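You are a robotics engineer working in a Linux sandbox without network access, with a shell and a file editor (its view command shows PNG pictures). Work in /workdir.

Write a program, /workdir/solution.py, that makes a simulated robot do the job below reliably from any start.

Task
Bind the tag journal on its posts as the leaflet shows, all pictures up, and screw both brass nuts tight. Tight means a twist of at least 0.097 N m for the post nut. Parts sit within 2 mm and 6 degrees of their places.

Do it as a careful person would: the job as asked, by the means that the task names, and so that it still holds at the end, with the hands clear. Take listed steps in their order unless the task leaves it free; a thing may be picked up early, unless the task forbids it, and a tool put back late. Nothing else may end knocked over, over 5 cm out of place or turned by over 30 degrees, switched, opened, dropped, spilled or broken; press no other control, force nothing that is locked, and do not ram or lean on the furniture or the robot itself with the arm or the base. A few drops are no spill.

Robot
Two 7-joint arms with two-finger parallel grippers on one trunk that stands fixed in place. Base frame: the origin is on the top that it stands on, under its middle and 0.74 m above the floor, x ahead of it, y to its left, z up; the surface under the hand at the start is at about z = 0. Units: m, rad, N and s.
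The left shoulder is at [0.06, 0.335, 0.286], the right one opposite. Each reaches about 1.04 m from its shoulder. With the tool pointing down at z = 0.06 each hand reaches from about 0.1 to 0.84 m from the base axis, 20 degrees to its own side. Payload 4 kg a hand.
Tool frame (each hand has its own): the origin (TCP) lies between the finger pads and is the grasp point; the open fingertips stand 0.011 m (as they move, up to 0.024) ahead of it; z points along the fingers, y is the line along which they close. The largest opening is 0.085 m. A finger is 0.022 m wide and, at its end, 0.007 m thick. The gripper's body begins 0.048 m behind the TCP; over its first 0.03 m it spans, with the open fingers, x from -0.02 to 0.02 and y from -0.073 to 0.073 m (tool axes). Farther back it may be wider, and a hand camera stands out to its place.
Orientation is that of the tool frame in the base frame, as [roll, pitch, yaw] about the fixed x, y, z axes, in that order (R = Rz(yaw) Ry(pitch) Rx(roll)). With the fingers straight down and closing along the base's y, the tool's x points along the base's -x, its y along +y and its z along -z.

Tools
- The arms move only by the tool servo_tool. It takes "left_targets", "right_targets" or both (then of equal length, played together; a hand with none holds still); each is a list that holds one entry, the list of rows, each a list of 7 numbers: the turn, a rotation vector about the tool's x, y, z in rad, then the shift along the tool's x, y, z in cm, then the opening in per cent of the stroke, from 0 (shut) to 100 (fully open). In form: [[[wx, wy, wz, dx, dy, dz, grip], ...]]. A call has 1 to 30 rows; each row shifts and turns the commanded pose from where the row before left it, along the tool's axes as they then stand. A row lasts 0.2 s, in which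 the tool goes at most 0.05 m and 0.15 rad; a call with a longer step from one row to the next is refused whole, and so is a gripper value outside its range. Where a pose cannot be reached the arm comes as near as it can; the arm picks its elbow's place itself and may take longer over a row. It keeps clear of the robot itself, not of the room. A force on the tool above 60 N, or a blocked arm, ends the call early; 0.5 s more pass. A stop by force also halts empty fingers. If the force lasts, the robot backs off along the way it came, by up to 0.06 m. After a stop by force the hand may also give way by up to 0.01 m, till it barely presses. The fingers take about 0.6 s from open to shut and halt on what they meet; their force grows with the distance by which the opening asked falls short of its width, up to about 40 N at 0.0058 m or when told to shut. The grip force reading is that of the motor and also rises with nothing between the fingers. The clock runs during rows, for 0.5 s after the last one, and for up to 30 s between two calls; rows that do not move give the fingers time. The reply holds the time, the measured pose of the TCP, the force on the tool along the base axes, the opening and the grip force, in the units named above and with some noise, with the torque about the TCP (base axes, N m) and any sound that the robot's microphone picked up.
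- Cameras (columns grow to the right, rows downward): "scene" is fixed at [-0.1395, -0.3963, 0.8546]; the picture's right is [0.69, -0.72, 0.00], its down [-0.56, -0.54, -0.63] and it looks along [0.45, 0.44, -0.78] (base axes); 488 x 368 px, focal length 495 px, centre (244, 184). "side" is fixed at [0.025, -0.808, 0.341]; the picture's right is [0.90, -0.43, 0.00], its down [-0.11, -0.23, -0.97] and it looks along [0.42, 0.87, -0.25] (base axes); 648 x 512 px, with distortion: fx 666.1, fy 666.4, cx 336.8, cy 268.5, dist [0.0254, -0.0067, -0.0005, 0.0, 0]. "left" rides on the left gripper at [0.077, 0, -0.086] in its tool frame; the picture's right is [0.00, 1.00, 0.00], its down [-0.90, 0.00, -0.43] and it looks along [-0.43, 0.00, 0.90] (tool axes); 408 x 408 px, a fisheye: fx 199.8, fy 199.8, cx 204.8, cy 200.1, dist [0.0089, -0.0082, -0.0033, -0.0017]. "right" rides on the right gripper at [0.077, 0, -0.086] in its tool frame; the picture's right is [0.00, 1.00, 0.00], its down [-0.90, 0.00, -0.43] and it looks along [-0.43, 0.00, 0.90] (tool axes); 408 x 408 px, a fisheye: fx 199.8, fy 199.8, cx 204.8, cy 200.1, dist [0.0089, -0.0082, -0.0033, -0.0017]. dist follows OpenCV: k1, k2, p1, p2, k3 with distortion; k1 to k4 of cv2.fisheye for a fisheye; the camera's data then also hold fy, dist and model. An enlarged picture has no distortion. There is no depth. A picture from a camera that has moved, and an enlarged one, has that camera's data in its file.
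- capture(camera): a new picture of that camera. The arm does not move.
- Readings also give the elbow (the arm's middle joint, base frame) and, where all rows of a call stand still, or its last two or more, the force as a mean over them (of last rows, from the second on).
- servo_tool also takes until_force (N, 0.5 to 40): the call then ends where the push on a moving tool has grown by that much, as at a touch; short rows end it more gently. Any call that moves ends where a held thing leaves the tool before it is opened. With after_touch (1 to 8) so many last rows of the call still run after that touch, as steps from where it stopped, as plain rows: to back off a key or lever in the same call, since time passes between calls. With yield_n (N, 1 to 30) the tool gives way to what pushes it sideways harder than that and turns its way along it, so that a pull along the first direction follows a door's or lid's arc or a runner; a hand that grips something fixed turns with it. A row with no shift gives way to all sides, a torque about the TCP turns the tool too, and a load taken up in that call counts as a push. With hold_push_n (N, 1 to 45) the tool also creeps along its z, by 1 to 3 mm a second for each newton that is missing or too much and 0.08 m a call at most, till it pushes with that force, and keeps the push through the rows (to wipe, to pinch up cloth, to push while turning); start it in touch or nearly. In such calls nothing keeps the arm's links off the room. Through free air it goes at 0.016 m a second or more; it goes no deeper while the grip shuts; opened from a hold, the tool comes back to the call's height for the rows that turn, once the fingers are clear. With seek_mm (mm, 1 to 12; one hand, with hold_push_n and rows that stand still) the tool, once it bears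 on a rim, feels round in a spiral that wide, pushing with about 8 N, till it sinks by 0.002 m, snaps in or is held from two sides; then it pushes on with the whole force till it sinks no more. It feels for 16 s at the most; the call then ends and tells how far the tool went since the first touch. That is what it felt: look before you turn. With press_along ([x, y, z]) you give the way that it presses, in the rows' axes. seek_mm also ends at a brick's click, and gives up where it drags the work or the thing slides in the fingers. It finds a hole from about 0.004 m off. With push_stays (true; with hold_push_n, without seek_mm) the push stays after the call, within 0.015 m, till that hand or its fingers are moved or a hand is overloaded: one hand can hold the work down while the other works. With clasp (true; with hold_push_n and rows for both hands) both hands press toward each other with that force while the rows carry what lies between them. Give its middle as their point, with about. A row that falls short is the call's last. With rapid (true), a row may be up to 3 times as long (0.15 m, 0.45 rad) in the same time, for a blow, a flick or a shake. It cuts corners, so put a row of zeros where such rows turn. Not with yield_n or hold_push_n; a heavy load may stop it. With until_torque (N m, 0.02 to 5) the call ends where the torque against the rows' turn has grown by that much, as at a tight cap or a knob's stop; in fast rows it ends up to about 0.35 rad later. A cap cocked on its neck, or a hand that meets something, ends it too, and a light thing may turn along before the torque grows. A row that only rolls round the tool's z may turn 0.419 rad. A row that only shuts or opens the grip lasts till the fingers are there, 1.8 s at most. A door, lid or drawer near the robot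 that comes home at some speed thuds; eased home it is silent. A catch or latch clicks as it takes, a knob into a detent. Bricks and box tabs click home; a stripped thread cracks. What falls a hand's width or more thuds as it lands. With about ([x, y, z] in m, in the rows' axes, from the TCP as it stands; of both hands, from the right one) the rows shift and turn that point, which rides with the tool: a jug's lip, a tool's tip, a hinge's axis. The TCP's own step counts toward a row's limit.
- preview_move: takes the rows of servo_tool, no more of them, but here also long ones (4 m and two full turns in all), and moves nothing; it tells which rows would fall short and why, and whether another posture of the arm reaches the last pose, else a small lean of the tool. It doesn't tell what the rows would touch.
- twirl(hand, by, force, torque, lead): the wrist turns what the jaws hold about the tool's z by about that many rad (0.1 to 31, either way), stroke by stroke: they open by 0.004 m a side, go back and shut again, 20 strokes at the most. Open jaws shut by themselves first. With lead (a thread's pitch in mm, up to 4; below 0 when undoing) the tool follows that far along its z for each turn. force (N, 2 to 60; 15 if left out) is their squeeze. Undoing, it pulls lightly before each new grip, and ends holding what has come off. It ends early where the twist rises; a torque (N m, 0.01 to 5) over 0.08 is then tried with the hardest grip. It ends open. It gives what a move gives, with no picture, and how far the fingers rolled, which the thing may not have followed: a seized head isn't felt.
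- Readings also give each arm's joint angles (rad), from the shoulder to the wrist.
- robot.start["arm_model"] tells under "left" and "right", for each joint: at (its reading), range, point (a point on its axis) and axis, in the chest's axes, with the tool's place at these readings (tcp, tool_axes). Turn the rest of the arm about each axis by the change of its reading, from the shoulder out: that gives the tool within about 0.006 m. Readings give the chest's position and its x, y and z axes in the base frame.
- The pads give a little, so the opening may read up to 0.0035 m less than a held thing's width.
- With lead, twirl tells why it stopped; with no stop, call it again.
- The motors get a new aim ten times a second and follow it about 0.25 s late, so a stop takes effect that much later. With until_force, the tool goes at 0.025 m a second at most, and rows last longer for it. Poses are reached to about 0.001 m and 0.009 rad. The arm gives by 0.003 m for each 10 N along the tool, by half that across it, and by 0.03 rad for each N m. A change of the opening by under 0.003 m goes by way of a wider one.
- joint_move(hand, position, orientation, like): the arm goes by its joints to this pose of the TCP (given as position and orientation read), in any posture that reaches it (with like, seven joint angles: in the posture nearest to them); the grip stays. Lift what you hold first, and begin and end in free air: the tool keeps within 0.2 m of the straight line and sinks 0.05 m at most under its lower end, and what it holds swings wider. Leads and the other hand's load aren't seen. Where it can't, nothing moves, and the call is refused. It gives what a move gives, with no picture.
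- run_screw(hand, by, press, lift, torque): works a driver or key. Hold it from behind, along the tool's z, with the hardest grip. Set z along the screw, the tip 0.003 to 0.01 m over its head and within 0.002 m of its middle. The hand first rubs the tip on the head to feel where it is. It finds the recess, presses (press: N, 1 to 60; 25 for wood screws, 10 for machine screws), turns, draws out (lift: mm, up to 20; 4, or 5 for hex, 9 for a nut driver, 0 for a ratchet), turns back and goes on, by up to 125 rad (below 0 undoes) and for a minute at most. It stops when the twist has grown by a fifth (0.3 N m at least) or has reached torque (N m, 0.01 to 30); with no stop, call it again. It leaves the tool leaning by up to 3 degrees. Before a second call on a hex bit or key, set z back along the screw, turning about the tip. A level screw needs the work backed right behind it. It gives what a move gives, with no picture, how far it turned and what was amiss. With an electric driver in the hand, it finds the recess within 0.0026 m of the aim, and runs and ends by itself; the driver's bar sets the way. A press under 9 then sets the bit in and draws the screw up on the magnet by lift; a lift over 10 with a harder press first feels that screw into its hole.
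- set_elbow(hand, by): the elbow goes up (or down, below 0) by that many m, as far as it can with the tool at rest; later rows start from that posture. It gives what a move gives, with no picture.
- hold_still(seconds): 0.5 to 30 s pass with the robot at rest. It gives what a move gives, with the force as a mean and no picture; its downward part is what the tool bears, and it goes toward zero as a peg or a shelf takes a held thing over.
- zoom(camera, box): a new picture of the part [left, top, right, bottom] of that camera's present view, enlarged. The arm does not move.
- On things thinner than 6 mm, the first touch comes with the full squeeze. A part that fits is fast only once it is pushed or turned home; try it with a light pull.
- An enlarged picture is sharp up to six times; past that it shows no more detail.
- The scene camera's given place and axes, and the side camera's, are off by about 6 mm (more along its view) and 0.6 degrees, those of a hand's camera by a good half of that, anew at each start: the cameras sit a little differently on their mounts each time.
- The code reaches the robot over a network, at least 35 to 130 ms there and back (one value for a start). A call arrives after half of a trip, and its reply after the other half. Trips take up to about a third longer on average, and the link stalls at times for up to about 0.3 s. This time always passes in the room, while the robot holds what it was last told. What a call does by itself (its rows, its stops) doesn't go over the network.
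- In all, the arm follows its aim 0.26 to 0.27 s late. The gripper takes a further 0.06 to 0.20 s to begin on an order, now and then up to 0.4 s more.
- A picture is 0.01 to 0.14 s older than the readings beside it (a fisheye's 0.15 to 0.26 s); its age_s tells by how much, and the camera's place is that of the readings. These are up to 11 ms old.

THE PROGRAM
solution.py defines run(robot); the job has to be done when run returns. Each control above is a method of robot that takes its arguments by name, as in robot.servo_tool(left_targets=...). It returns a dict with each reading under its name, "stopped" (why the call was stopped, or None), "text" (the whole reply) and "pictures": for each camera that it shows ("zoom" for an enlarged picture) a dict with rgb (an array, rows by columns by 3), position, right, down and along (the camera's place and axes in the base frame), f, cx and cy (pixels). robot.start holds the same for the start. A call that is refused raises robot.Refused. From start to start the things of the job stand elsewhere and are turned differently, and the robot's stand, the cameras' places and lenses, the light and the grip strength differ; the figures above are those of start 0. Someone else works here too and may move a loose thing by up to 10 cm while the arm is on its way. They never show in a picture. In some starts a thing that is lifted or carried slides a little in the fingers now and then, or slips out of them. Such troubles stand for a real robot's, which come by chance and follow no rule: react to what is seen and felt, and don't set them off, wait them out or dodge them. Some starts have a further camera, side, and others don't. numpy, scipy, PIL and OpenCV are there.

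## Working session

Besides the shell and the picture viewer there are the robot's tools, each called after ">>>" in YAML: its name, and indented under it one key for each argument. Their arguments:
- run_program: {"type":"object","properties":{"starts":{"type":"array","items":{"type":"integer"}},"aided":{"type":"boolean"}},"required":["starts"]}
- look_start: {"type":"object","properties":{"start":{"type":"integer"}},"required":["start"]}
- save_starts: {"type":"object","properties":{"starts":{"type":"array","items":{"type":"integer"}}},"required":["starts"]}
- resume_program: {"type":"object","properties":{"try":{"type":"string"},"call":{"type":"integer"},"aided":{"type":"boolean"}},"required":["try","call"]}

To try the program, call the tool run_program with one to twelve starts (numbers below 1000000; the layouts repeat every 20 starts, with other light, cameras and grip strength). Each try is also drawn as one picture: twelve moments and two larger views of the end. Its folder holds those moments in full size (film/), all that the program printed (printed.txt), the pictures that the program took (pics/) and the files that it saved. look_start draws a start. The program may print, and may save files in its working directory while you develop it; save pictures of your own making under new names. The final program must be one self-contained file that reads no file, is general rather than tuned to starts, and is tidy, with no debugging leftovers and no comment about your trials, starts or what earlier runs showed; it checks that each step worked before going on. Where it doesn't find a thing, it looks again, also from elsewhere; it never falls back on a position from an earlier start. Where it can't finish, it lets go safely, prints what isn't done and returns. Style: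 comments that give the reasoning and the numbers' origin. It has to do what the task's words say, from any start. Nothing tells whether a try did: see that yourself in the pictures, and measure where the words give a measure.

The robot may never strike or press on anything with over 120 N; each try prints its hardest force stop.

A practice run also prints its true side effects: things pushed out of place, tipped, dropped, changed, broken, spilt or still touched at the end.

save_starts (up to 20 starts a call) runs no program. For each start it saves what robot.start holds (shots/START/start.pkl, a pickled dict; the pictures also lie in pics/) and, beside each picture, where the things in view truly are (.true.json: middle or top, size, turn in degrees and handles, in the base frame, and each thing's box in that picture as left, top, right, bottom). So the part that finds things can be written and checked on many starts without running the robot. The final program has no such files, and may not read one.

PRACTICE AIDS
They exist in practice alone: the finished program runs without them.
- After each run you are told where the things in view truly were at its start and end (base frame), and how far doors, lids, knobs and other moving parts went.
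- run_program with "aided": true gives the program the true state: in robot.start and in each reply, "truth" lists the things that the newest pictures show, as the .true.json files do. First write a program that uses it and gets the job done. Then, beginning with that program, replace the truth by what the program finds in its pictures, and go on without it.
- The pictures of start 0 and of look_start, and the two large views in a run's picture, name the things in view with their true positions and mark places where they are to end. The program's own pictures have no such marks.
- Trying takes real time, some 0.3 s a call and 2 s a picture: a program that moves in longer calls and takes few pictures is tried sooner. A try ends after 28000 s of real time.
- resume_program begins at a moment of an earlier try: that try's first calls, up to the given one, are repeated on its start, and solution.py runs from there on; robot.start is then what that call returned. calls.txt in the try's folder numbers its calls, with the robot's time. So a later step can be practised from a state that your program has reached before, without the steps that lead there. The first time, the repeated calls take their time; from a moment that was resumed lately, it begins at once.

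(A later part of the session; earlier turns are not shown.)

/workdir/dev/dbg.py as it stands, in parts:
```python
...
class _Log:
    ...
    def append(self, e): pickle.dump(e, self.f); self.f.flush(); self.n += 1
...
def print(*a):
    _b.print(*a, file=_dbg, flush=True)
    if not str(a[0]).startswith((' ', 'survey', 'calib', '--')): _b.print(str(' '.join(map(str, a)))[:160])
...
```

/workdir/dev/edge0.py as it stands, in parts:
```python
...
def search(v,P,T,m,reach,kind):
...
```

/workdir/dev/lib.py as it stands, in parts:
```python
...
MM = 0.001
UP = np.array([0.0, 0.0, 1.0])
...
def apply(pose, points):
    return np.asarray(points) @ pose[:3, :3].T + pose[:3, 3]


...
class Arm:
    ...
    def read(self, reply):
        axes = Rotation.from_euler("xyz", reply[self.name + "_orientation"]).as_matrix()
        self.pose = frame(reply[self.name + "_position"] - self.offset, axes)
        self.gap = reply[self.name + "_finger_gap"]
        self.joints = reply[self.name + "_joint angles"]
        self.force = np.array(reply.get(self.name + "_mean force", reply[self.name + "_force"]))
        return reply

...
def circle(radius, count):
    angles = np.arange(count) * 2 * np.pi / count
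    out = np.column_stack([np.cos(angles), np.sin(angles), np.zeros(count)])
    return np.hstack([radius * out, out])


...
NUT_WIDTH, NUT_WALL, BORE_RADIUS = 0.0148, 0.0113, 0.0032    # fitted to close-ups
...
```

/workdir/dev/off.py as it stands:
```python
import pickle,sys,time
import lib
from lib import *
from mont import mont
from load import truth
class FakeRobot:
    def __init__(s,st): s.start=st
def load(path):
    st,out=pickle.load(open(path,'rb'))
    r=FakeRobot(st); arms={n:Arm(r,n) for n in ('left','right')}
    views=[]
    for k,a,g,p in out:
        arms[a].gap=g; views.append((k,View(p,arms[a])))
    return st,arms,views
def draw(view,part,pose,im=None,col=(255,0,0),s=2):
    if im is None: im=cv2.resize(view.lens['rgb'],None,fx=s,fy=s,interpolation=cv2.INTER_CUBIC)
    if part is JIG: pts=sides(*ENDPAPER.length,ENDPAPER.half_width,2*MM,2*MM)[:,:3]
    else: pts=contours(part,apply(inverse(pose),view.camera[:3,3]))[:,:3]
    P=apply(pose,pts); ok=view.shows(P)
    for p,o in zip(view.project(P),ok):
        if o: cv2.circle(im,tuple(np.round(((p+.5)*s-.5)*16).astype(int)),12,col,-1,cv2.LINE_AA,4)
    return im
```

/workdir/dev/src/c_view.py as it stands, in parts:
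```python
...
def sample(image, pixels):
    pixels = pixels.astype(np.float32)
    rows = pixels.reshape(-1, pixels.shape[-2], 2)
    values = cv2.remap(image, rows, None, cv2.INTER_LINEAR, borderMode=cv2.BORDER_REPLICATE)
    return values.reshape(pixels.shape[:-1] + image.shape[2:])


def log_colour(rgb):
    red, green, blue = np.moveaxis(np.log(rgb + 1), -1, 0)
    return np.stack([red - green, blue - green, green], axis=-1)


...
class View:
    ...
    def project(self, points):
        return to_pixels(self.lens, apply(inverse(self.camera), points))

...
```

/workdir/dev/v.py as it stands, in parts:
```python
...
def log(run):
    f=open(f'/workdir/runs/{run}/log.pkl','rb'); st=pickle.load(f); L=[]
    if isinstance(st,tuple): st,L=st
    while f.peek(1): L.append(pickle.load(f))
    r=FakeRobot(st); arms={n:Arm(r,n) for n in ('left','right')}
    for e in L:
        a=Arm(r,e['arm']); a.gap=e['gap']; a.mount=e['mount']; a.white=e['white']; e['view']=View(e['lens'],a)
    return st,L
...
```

View /workdir/dev/v1.png

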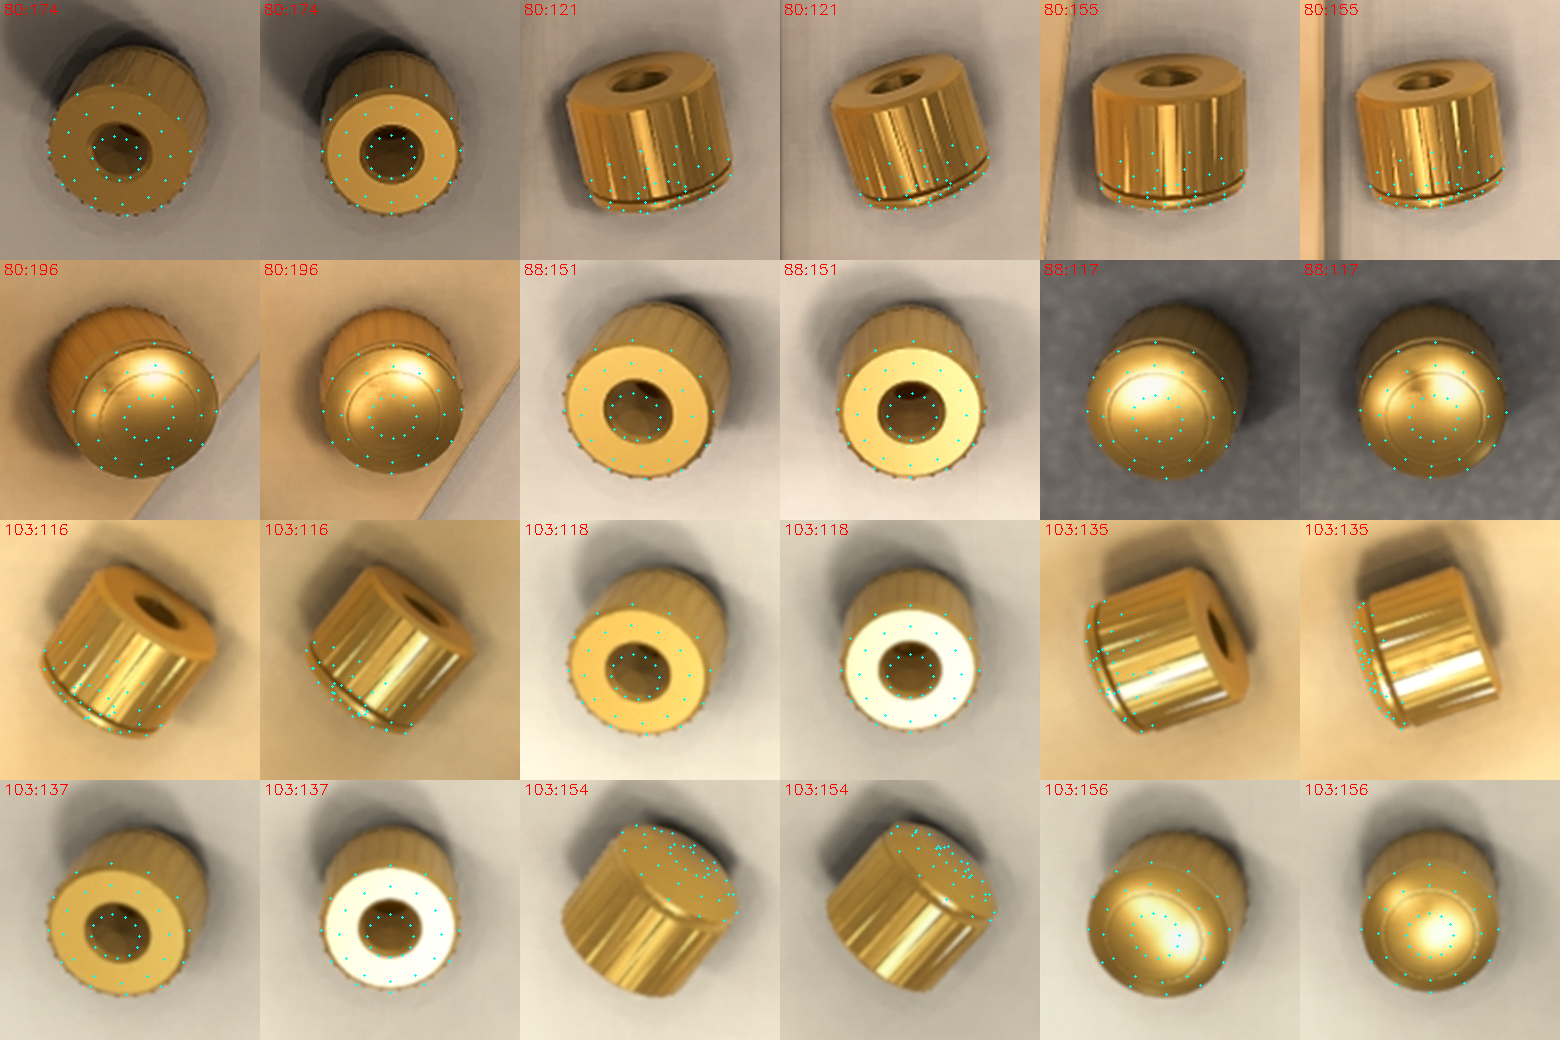

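```bash
cd /workdir/runs; n=$(grep -n "nut#142" 032_start84/debug.txt | cut -d: -f1); tail -n +$n 032_start84/debug.txt | grep -v "stop=None at.*gap 0.08" | grep -v -E "twirl|postnut|fit#|wiggle" | cut -c1-170 | head -14; echo; for d in 03[0-2]_*; do grep -A1 "heldnut" $d/debug.txt | grep TOUCH | sed -E 's/.* at \[[^ ]+ [^ ]+ ([0-9.]+)\].*goal \[[^ ]+ [^ ]+ ([0-9.]+)\].*/\1 \2/' | awk '{printf "%.1f ", $1-$2-4}'; done; echo
cd /workdir/dev; cat > n10.py <<'EOF'
from v import *
import glob
rows=[]
for run in sorted(glob.glob('../runs/02[6-9]_*')+glob.glob('../runs/03*_*')):
    run=run.split('/')[-1]
    try: st,L=log(run)
    except Exception as e: continue
    k=0
    while k<len(L)-1:
        e=L[k]
        if e['kind']=='nut' and e['q']==0 and L[k+1]['kind']=='nut' and np.allclose(L[k+1]['guess'],e['guess']):
            if not np.allclose(e['pose'][:3,3],e['guess']) and e['pose'][2,2]>.9:
                out=[]
                for x in L[k:k+2]:
                    v=x['view']; pose=e['pose']
                    inner,outer=(log_colour(sample(v.rgb,v.project(apply(pose,circle(BORE_RADIUS+s*.8*MM,36)[:,:3]+UP*NUT_WALL/2)))) for s in (-1,1))
                    out+= [np.median((inner-outer)@[1,-1,0]), np.median((outer-inner)[:,2])]
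                rows.append((run,k,*np.round(out,2)))
            k+=1
        k+=1
rows.sort(key=lambda r:r[3]+r[5])
for r in rows[:2]+rows[-26:]: print(*r)
print(len(rows))
EOF
python3 n10.py
```

```text
  nut#142 left guess [529.3, 400.3, 3.5] -> ([529.4, 400.3, 4.9], 0, [0.0, -0.0, 1.0]) [0.91] [0.0, 0.02]
    left [('until_force', 3)] stop=None at [529.6, 399.2, 27.5] aim-err [0.3, -1.1, 0.6] goal [529.4, 400.3, 26.9] F [ 0.4  0.5 -0.6] gap 0.0269
    gap asked 0.0000 got 0.0002 F [ 0.17 -0.07  0.01] at [529.6, 399.1, 27.6] aim-err [0.3, -1.2, 0.2]
    gap asked 0.0268 got 0.0268 F [-0.07  0.13 -0.21] at [529.6, 399.2, 27.6] aim-err [0.3, -1.1, 0.2]
Trouble (screw on the second nut): the fingers missed
survey (1,) leaflet [502.6, 71.7, -0.0] rpy [-0.0, -0.0, 2.9]
  nut#159 left guess [479.9, 456.1, 19.0] -> ([480.2, 458.8, 5.4], 0, [-0.0, -0.0, 1.0]) [0.9] [0.02, -0.01]
    left [('until_force', 3)] stop=None at [479.7, 457.7, 26.6] aim-err [-0.5, -1.0, -0.8] goal [480.2, 458.8, 27.4] F [-1.  -0.9  0.2] gap 0.0265
    gap asked 0.0000 got 0.0145 F [-0.07  0.23 -0.02] at [479.9, 458.7, 27.8] aim-err [-0.3, -0.0, -0.2]
    picked t=1295.9 grip force 24.8
  jig#161 score 0.85 d [-3.3, -1.1, 0.0] rpy [-0.0, -0.0, 0.5]
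  heldnut#161 q=0.93 [275.1, 42.8, 86.6] d [-0.1, 0.1, -0.1]
    left [('until_force', 2)] stop=9 (left hand): TOUCH at [275.5, 42.7, 95.1] aim-err [0.1, 0.1, 0.0] goal [275.4, 42.6, 91.8] F [-0.6  0.   0.6] gap 0.0145
    left [] stop=None at [275.8, 42.0, 94.8] aim-err [0.4, -0.6, 1.4] goal [275.4, 42.6, 93.4] F [0.6 2.1 9.7] gap 0.0145

0.5 -0.1 -1.1 -1.8 -1.9 -0.5 -1.2 -1.4 -0.9 -1.5 0.4 -0.9 -1.4 -1.3 -2.4 -1.6 -0.7 -1.1 -1.1 -1.0 -0.8 -2.4 -1.4 -1.4 -1.3 -0.8 -2.0 -1.4 -1.5 -0.8 -0.6 -1.1 -1.3 -1.3 -1.4 -1.0 -0.4 2.6 -1.4 -0.4 -1.1 -0.7 0.0 -0.5 -0.6 1.8 -1.2 -1.4 0.4 -1.4 -0.8 -0.3 -0.7 -0.1 -0.2 
032_start91 105 -0.09 -0.29 -0.14 -0.34
030_start31 129 -0.09 -0.26 -0.32 -0.34
031_start70 118 0.01 0.04 0.02 0.02
028_start15 34 -0.0 -0.03 0.02 0.11
032_start84 142 0.0 0.04 0.02 0.04
031_start70 116 0.0 0.01 0.03 0.08
028_start14 31 0.0 -0.02 0.04 0.14
028_start14 26 1.03 0.13 0.85 0.46
032_start94 102 0.94 0.32 1.32 0.71
029_start54 28 0.97 0.45 0.87 0.7
029_start34 26 1.01 0.46 1.17 1.03
030_start34 120 1.07 0.46 1.07 1.04
029_start44 24 1.37 0.85 1.11 0.7
027_start14 26 1.1 1.14 0.71 0.53
029_start24 24 1.14 0.96 0.85 0.72
030_start24 125 1.01 0.91 0.86 0.79
027_start4 24 1.3 0.99 1.12 0.75
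028_start4 24 1.25 1.04 0.99 0.73
032_start80 174 0.09 0.68 0.29 1.24
032_start84 106 0.97 1.2 0.73 0.94
032_start103 118 0.14 1.03 1.13 1.25
032_start103 137 0.15 1.06 1.19 1.22
032_start88 151 0.12 1.05 0.56 1.31
029_start28 29 0.43 0.92 1.24 1.47
030_start28 265 0.53 0.95 1.6 1.49
028_start8 53 1.65 1.41 2.08 1.74
027_start8 55 1.64 1.43 2.04 1.73
029_start8 55 1.56 1.41 2.05 1.75
127
```

```bash
cd /workdir/runs; python3 - <<'EOF'
import glob,re
for d in sorted(glob.glob('029_*')+glob.glob('03*_*')):
    L=open(d+'/debug.txt').read().split('\n')
    for i,l in enumerate(L):
        if 'heldnut' in l:
            out=[];g=None
            for m in L[i+1:i+16]:
                if 'postnut' in m: out.append('post '+m.split()[1]+' z='+re.search(r'([\d.]+)\] d',m).group(1)); break
                r=re.search(r"until_force.*stop=(\S+).* at \[\S+ \S+ ([\d.]+)\].*goal \[\S+ \S+ ([\d.]+)\]",m)
                if r: g=g or float(r.group(3)); out.append(f"{'T' if r.group(1)!='None' else 'n'}{float(r.group(2))-g-4:.1f}")
                r=re.search(r"hold_push.* at \[\S+ \S+ ([\d.]+)\]",m)
                if r: out.append(f"turned{float(r.group(1))-g-4:.1f}")
            if len(out)!=3: print(d,*out)
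EOF
```

```text
029_start24 T0.3 T-0.8 turned-1.7 post q=0.70 z=72.0
030_start0 T0.5 T0.5 T0.5 T0.5 T0.7
030_start0 T-0.1 T-1.5 turned-2.4 post q=0.68 z=72.1
030_start19 T-0.5 T-0.6 T-0.5 T-0.5 T-0.9 turned-1.1
030_start28 T0.4 T0.3 T0.0 T0.2 T0.0
031_start63 T0.2 T-1.3 turned-2.2 post q=0.75 z=72.8
031_start77 T-0.6 T-0.7 T-0.7 T-0.7 turned-1.3 post q=0.80 z=72.2
032_start103 T-0.4 n-0.6
032_start80 T2.6 T2.5 T2.3 T2.3 turned2.4 post q=0.34 z=62.5
032_start82 T-0.4 T-0.4 T-0.4 T-0.4 turned-1.0 post q=0.65 z=72.7
032_start84 T-0.7 T-1.0 turned-1.4 post q=0.73 z=70.9
032_start85 T0.0 T-0.2 T-0.2 T-0.3 turned-0.5 post q=0.70 z=71.9
032_start85 T-0.5 T-0.7 T-0.6 T-0.9 turned-1.2 post q=0.70 z=71.7
032_start88 T-0.6 T-0.6 T-0.6 T-0.6 turned-1.0 post q=0.71 z=73.6
032_start88 T1.8 T1.8 T1.8 T2.0 turned2.0 post q=0.25 z=70.3
032_start92 T0.4 T0.3 T0.3 T0.3 turned-0.3 post q=0.75 z=72.2
032_start95 T-0.3 T-0.4 T-0.4 T-0.4 turned-1.0 post q=0.68 z=72.3
032_start99 T-0.1 T-0.1 T-0.2 T-0.1 turned-0.6 post q=0.86 z=72.7
032_start99 T-0.2 T-0.3 T-0.3 T-0.3 turned-1.0 post q=0.69 z=72.3
```

```bash
cd /workdir/runs; grep -l "left the tool\|left the fingers\|not seen in the fingers" */debug.txt */printed.txt 2>/dev/null | tr '\n' ' '; n=$(grep -n "^-- front" 030_start34/debug.txt | head -1 | cut -d: -f1); tail -n +$n 030_start34/debug.txt | head -24 | cut -c1-175; grep -h -B3 -A8 "left the tool" 02[0-9]_*/debug.txt | grep -v "gap asked" | cut -c1-175 | head -50; echo; grep -h -A3 "picked t" 03*/debug.txt | grep "fit#" | python3 -c "
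import sys,re,numpy as np
for l in sys.stdin:
    d=[float(x) for x in re.findall(r'-?[\d.]+',l.split('| d')[1])]
    if max(map(abs,d[:3]))>3.5 or max(map(abs,d[3:]))>4: print(l.strip()[:150])"
```

```text
029_start34/debug.txt 030_start34/debug.txt 032_start103/debug.txt 032_start80/debug.txt 032_start84/debug.txt 032_start88/debug.txt 019_start0/printed.txt 029_start34/printed.txt 030_start34/printed.txt 032_start103/printed.txt 032_start80/printed.txt 032_start88/printed.txt -- front cover False 132.9
  fit#81+1 left front  q=1.00 [391.6, 31.4, 17.4] rpy [-0.3, 0.2, -89.9] | d [-3.8, 1.3, -1.6] rpy [-0.3, 0.2, 0.1]
  fit#82+2 left front  q=0.95 [391.7, 31.3, 17.1] rpy [-0.1, 0.1, -89.9] | d [0.2, 0.0, -0.3] rpy [0.1, -0.1, -0.0]
    left [('until_force', 3)] stop=None at [391.5, 25.7, 27.1] aim-err [-0.2, -0.5, -0.4] goal [391.7, 26.2, 27.5] F [0.6 0.1 0.1] gap 0.0708
    gap asked 0.0000 got 0.058 F [0.   0.01 0.03] at [391.8, 26.9, 30.1] aim-err [0.1, 0.7, -0.9]
    picked t=559.0 grip force 27.7
    left [] stop=11 (left hand): the held thing left the tool at [390.4, 27.7, 118.2] aim-err [0.0, 0.0, 0.0] goal [295.7, 236.7, 95.5] F [-0.7  1.1  0. ] gap 0.0
Trouble (step 10, the front cover): the left arm stopped: stopped in row 11 (left hand): the held thing left the tool; the commanded pose is now the measured one
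    left [] stop=None at [380.8, 480.4, 338.1] aim-err [0.8, 0.4, -1.9] goal [380.0, 480.0, 340.0] F [-0.08  0.23 -0.03] gap 0.0851
    right [] stop=None at [363.9, -110.1, 247.6] aim-err [-0.2, -0.1, -2.4] goal [364.0, -110.0, 250.0] F [-0.34 -0.04 -0.12] gap 0.0853
survey (1,) leaflet [490.5, 179.2, -0.0] rpy [-0.0, 0.0, -2.7]
-- front cover True 593.1
  fit#94 front cover NO COLOUR at [294.8, 240.5, 61.8] rpy [0.0, 0.0, -89.2]
  fit#95+1 right orange q=0.93 [294.8, 241.0, 55.0] rpy [0.0, -0.0, -89.2] | d [-0.5, -0.1, -0.8] rpy [0.0, -0.0, 0.1]
  fit#96+1 left front  q=1.00 [390.5, 44.9, 17.3] rpy [-0.2, 0.2, -89.7] | d [-2.4, 1.1, -1.7] rpy [-0.2, 0.2, 0.3]
  fit#97+2 left front  q=0.91 [390.7, 44.7, 17.0] rpy [-0.3, 0.3, -89.8] | d [0.2, 0.2, -0.2] rpy [-0.1, 0.1, -0.0]
    left [('until_force', 3)] stop=None at [390.8, 40.0, 27.9] aim-err [-0.0, 0.4, 0.3] goal [390.8, 39.6, 27.6] F [-0.1 -0.6  0.6] gap 0.0701
    gap asked 0.0000 got 0.0581 F [0.11 0.11 0.29] at [390.8, 39.4, 31.2] aim-err [-0.0, -0.2, 0.3]
    picked t=638.5 grip force 27.9
  jig#99 score 0.77 d [3.5, 0.1, -0.0] rpy [0.0, 0.0, -0.4]
  fit#99+1 left front  q=0.77 [294.6, 241.9, 82.5] rpy [0.3, 3.6, -88.9] | d [0.4, -0.4, 0.9] rpy [0.3, 3.3, 0.1]
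    left [('until_force', 3)] stop=13 (left hand): TOUCH at [295.5, 238.0, 74.5] aim-err [-0.4, -0.3, 0.0] goal [295.9, 238.3, 70.8] F [ 0.1 -0.2  0.6] gap 0.0581
    gap asked 0.0681 got 0.069 F [-0.16  0.19 -0.06] at [295.5, 238.0, 74.4] aim-err [-0.4, -0.3, -0.1]
  fit#100+1 left front  q=0.74 [295.0, 242.1, 59.1] rpy [0.0, 0.0, -88.9] | d [0.0, -0.6, 0.5] rpy [0.0, 0.0, 0.2]
    left [('until_force', 3)] stop=None at [169.0, -183.7, 30.0] aim-err [-0.4, 0.3, -0.5] goal [169.3, -184.0, 30.5] F [-0.3  0.4  0.1] gap 0.0267
    picked t=220.0 grip force 27.8
    left [] stop=9 (left hand): the held thing left the tool at [170.4, -184.1, 118.3] aim-err [0.0, 0.0, 0.0] goal [350.0, -110.0, 118.0] F [ 0.8  0.5 -0.6] gap 0.0001
Trouble (n2): the left arm stopped: stopped in row 9 (left hand): the held thing left the tool; the commanded pose is now the measured one
    right [] stop=None at [362.3, 151.6, 247.3] aim-err [-1.9, 1.6, -2.7] goal [364.2, 150.0, 250.0] F [ 0.02 -0.13  0.14] gap 0.0853
    right [] stop=None at [365.3, 148.3, 249.8] aim-err [1.1, -1.7, -0.2] goal [364.2, 150.0, 250.0] F [-0.12 -0.11  0.02] gap 0.0853
    right [] stop=None at [364.3, -110.9, 251.9] aim-err [0.1, -0.9, 1.9] goal [364.2, -110.0, 250.0] F [ 0.03 -0.14  0.35] gap 0.0853
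survey (1,) leaflet [490.5, 179.4, -0.0] rpy [0.0, 0.0, -2.8]
  nut#38 left guess [176.1, -153.0, 19.0] -> ([165.6, -152.3, 6.1], 1, [-0.3, 1.0, -0.0]) [0.36, 0.56, 0.69, 0.72, 0.74, 0.84, 0.83] [0.01, -0.03]
  work place left (0, np.float64(0.0), -0.62, 0.8) (array([ 0.35  , -0.11  ,  0.0074]), np.float64(-1.570796326794897)) 1.2
    left [('until_force', 3)] stop=None at [165.6, -152.8, 28.8] aim-err [-0.0, -0.5, 0.7] goal [165.6, -152.3, 28.1] F [-0.2 -0.3 -0.5] gap 0.0272
--
    left [('until_force', 3)] stop=None at [351.8, -114.0, 36.9] aim-err [1.4, -0.7, 0.8] goal [350.3, -113.3, 36.1] F [-0.5  0.4 -1.5] gap 0.0262
    picked t=345.6 grip force 27.9
    left [] stop=10 (left hand): the held thing left the tool at [350.2, -113.7, 118.6] aim-err [0.0, 0.0, 0.0] goal [275.9, 242.0, 111.5] F [ 0.8  0.9 -0.3] gap 0.0
Trouble (n2): the left arm stopped: stopped in row 10 (left hand): the held thing left the tool; the commanded pose is now the measured one
survey (2,) leaflet [490.5, 179.4, -0.0] rpy [0.0, 0.0, -2.8]
  nut#52 left guess [362.0, -110.9, 19.0] -> ([360.2, -108.4, 14.6], 0, [0.0, 0.0, 1.0]) [0.98] [-0.1, -0.03]
    left [('until_force', 3)] stop=None at [361.1, -108.4, 36.3] aim-err [0.8, -0.0, -0.4] goal [360.2, -108.4, 36.7] F [0.5 0.1 0.1] gap 0.0264
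    picked t=408.1 grip force 27.7
  jig#54 score 0.90 d [-2.6, -0.9, 0.1] rpy [-0.0, -0.0, 0.3]
  heldnut#54 q=0.91 [277.7, 241.2, 87.4] d [0.6, 0.1, -0.5]
    left [('until_force', 2)] stop=8 (left hand): TOUCH at [276.9, 241.9, 97.1] aim-err [0.8, 0.4, 0.0] goal [276.1, 241.5, 93.8] F [-0.6 -0.6  0.8] gap 0.0146

fit#33+1 right spacer q=0.76 [297.6, 40.7, 89.4] rpy [-5.3, -0.1, 90.4] | d [0.4, -3.5, 6.1] rpy [-5.5, 0.1, 0.5]
fit#89+1 left spacer q=0.75 [297.5, 38.5, 87.2] rpy [-3.7, -0.2, 90.1] | d [0.2, -3.2, 4.5] rpy [-3.9, 0.1, -0.3]
fit#35+1 left spacer q=0.68 [299.2, 140.6, 90.6] rpy [-6.0, 0.1, 90.1] | d [0.6, -5.4, 7.9] rpy [-6.0, 0.1, 0.4]
fit#36+1 left spacer q=0.67 [299.2, 140.6, 90.6] rpy [-6.1, 0.1, 90.1] | d [0.6, -5.4, 7.9] rpy [-6.1, 0.1, 0.4]
fit#63+1 right spacer q=0.76 [297.8, 140.2, 89.5] rpy [-4.0, -0.0, 90.6] | d [-0.3, -3.0, 4.6] rpy [-4.0, 0.1, 0.9]
fit#35+1 left spacer q=0.71 [299.1, 43.4, 90.4] rpy [-6.5, -0.1, 90.4] | d [0.8, -3.1, 9.2] rpy [-6.5, 0.1, 0.5]
fit#35+1 right spacer q=0.66 [299.0, 42.8, 88.1] rpy [-4.5, 0.1, 90.5] | d [1.0, -3.3, 6.1] rpy [-4.6, 0.1, 0.5]
fit#36+1 right spacer q=0.66 [299.0, 42.8, 88.2] rpy [-4.5, 0.1, 90.5] | d [1.0, -3.3, 6.1] rpy [-4.6, 0.1, 0.5]
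fit#55+1 right spacer q=0.65 [297.3, 41.5, 89.6] rpy [-5.3, 0.1, 90.4] | d [1.0, -4.1, 6.5] rpy [-4.9, 0.2, 0.5]
fit#56+1 right spacer q=0.66 [297.3, 41.5, 89.6] rpy [-5.3, 0.1, 90.4] | d [1.0, -4.2, 6.6] rpy [-4.9, 0.2, 0.5]
fit#75+1 right spacer q=0.66 [297.4, 41.5, 90.9] rpy [-5.3, -0.1, 90.9] | d [0.9, -3.6, 8.6] rpy [-5.3, 0.1, 0.5]
fit#76+1 right spacer q=0.64 [297.5, 41.6, 91.0] rpy [-5.4, -0.1, 90.9] | d [0.9, -3.7, 8.7] rpy [-5.4, 0.1, 0.5]
fit#96+1 right spacer q=0.58 [299.2, 41.2, 92.1] rpy [-7.0, 0.1, 91.1] | d [1.1, -5.7, 9.1] rpy [-7.0, 0.1, 0.6]
fit#97+1 right spacer q=0.58 [299.2, 41.2, 92.1] rpy [-7.1, 0.1, 91.1] | d [1.1, -5.7, 9.1] rpy [-7.1, 0.1, 0.6]
fit#126+1 right spacer q=0.62 [298.1, 40.7, 92.1] rpy [-5.9, 0.1, 91.0] | d [0.9, -4.7, 8.9] rpy [-5.8, 0.1, 0.6]
fit#127+1 right spacer q=0.62 [298.1, 40.7, 92.1] rpy [-5.9, 0.1, 91.0] | d [0.9, -4.7, 8.9] rpy [-5.8, 0.1, 0.6]
fit#147+1 right spacer q=0.64 [300.1, 41.5, 91.2] rpy [-3.9, -0.2, 91.3] | d [0.8, -5.5, 8.1] rpy [-3.9, -0.1, 0.2]
fit#148+1 right spacer q=0.62 [300.1, 41.5, 91.2] rpy [-3.9, -0.2, 91.3] | d [0.8, -5.5, 8.1] rpy [-3.9, -0.1, 0.2]
fit#163+1 left spacer q=0.55 [297.7, 38.4, 85.8] rpy [-4.0, -0.0, 90.9] | d [0.4, -3.7, 4.8] rpy [-4.2, -0.0, 0.1]
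fit#164+1 left spacer q=0.55 [299.0, 38.7, 87.7] rpy [-5.3, 0.0, 91.1] | d [0.7, -5.0, 6.8] rpy [-5.4, 0.0, 0.3]
fit#184+1 left spacer q=0.58 [295.1, 37.3, 88.2] rpy [-4.7, 0.1, 90.3] | d [1.1, -3.8, 6.2] rpy [-4.7, 0.1, 0.6]
fit#185+1 left spacer q=0.57 [295.1, 37.3, 88.3] rpy [-4.8, 0.1, 90.3] | d [1.1, -3.9, 6.3] rpy [-4.8, 0.1, 0.6]
fit#201+1 right leathe q=0.99 [289.4, 36.8, 79.4] rpy [0.0, -6.4, 89.7] | d [-0.3, 1.3, -1.4] rpy [0.1, -6.5, -0.3]
fit#55+1 left spacer q=0.85 [247.1, 189.1, 87.3] rpy [-3.7, 0.1, 90.4] | d [-0.6, -2.8, 3.9] rpy [-3.7, 0.0, 0.9]
fit#100+1 left spacer q=0.67 [252.2, 187.4, 89.7] rpy [-6.0, -0.0, 90.1] | d [-0.6, -5.5, 7.5] rpy [-5.9, 0.1, 1.1]
fit#101+1 left spacer q=0.67 [252.2, 187.4, 89.7] rpy [-6.0, -0.0, 90.2] | d [-0.6, -5.5, 7.5] rpy [-5.9, 0.1, 1.1]
fit#69+1 left orange q=0.88 [295.8, 241.6, 81.1] rpy [0.2, 3.9, -90.0] | d [0.6, -0.3, 0.4] rpy [0.1, 4.1, 0.1]
fit#77+1 left spacer q=0.78 [298.8, 240.4, 86.4] rpy [-3.5, -0.2, 91.0] | d [-0.4, -4.0, 4.4] rpy [-3.5, 0.1, 0.8]
fit#30+1 right pink p q=0.37 [296.2, 146.2, 86.3] rpy [0.5, 4.1, -91.0] | d [-5.6, 0.4, 2.9] rpy [0.7, 4.2, -0.7]
fit#39+1 left yellow q=0.80 [246.8, 239.4, 81.3] rpy [0.0, 4.9, -89.3] | d [0.0, -0.5, -0.3] rpy [0.1, 4.7, 0.2]
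```

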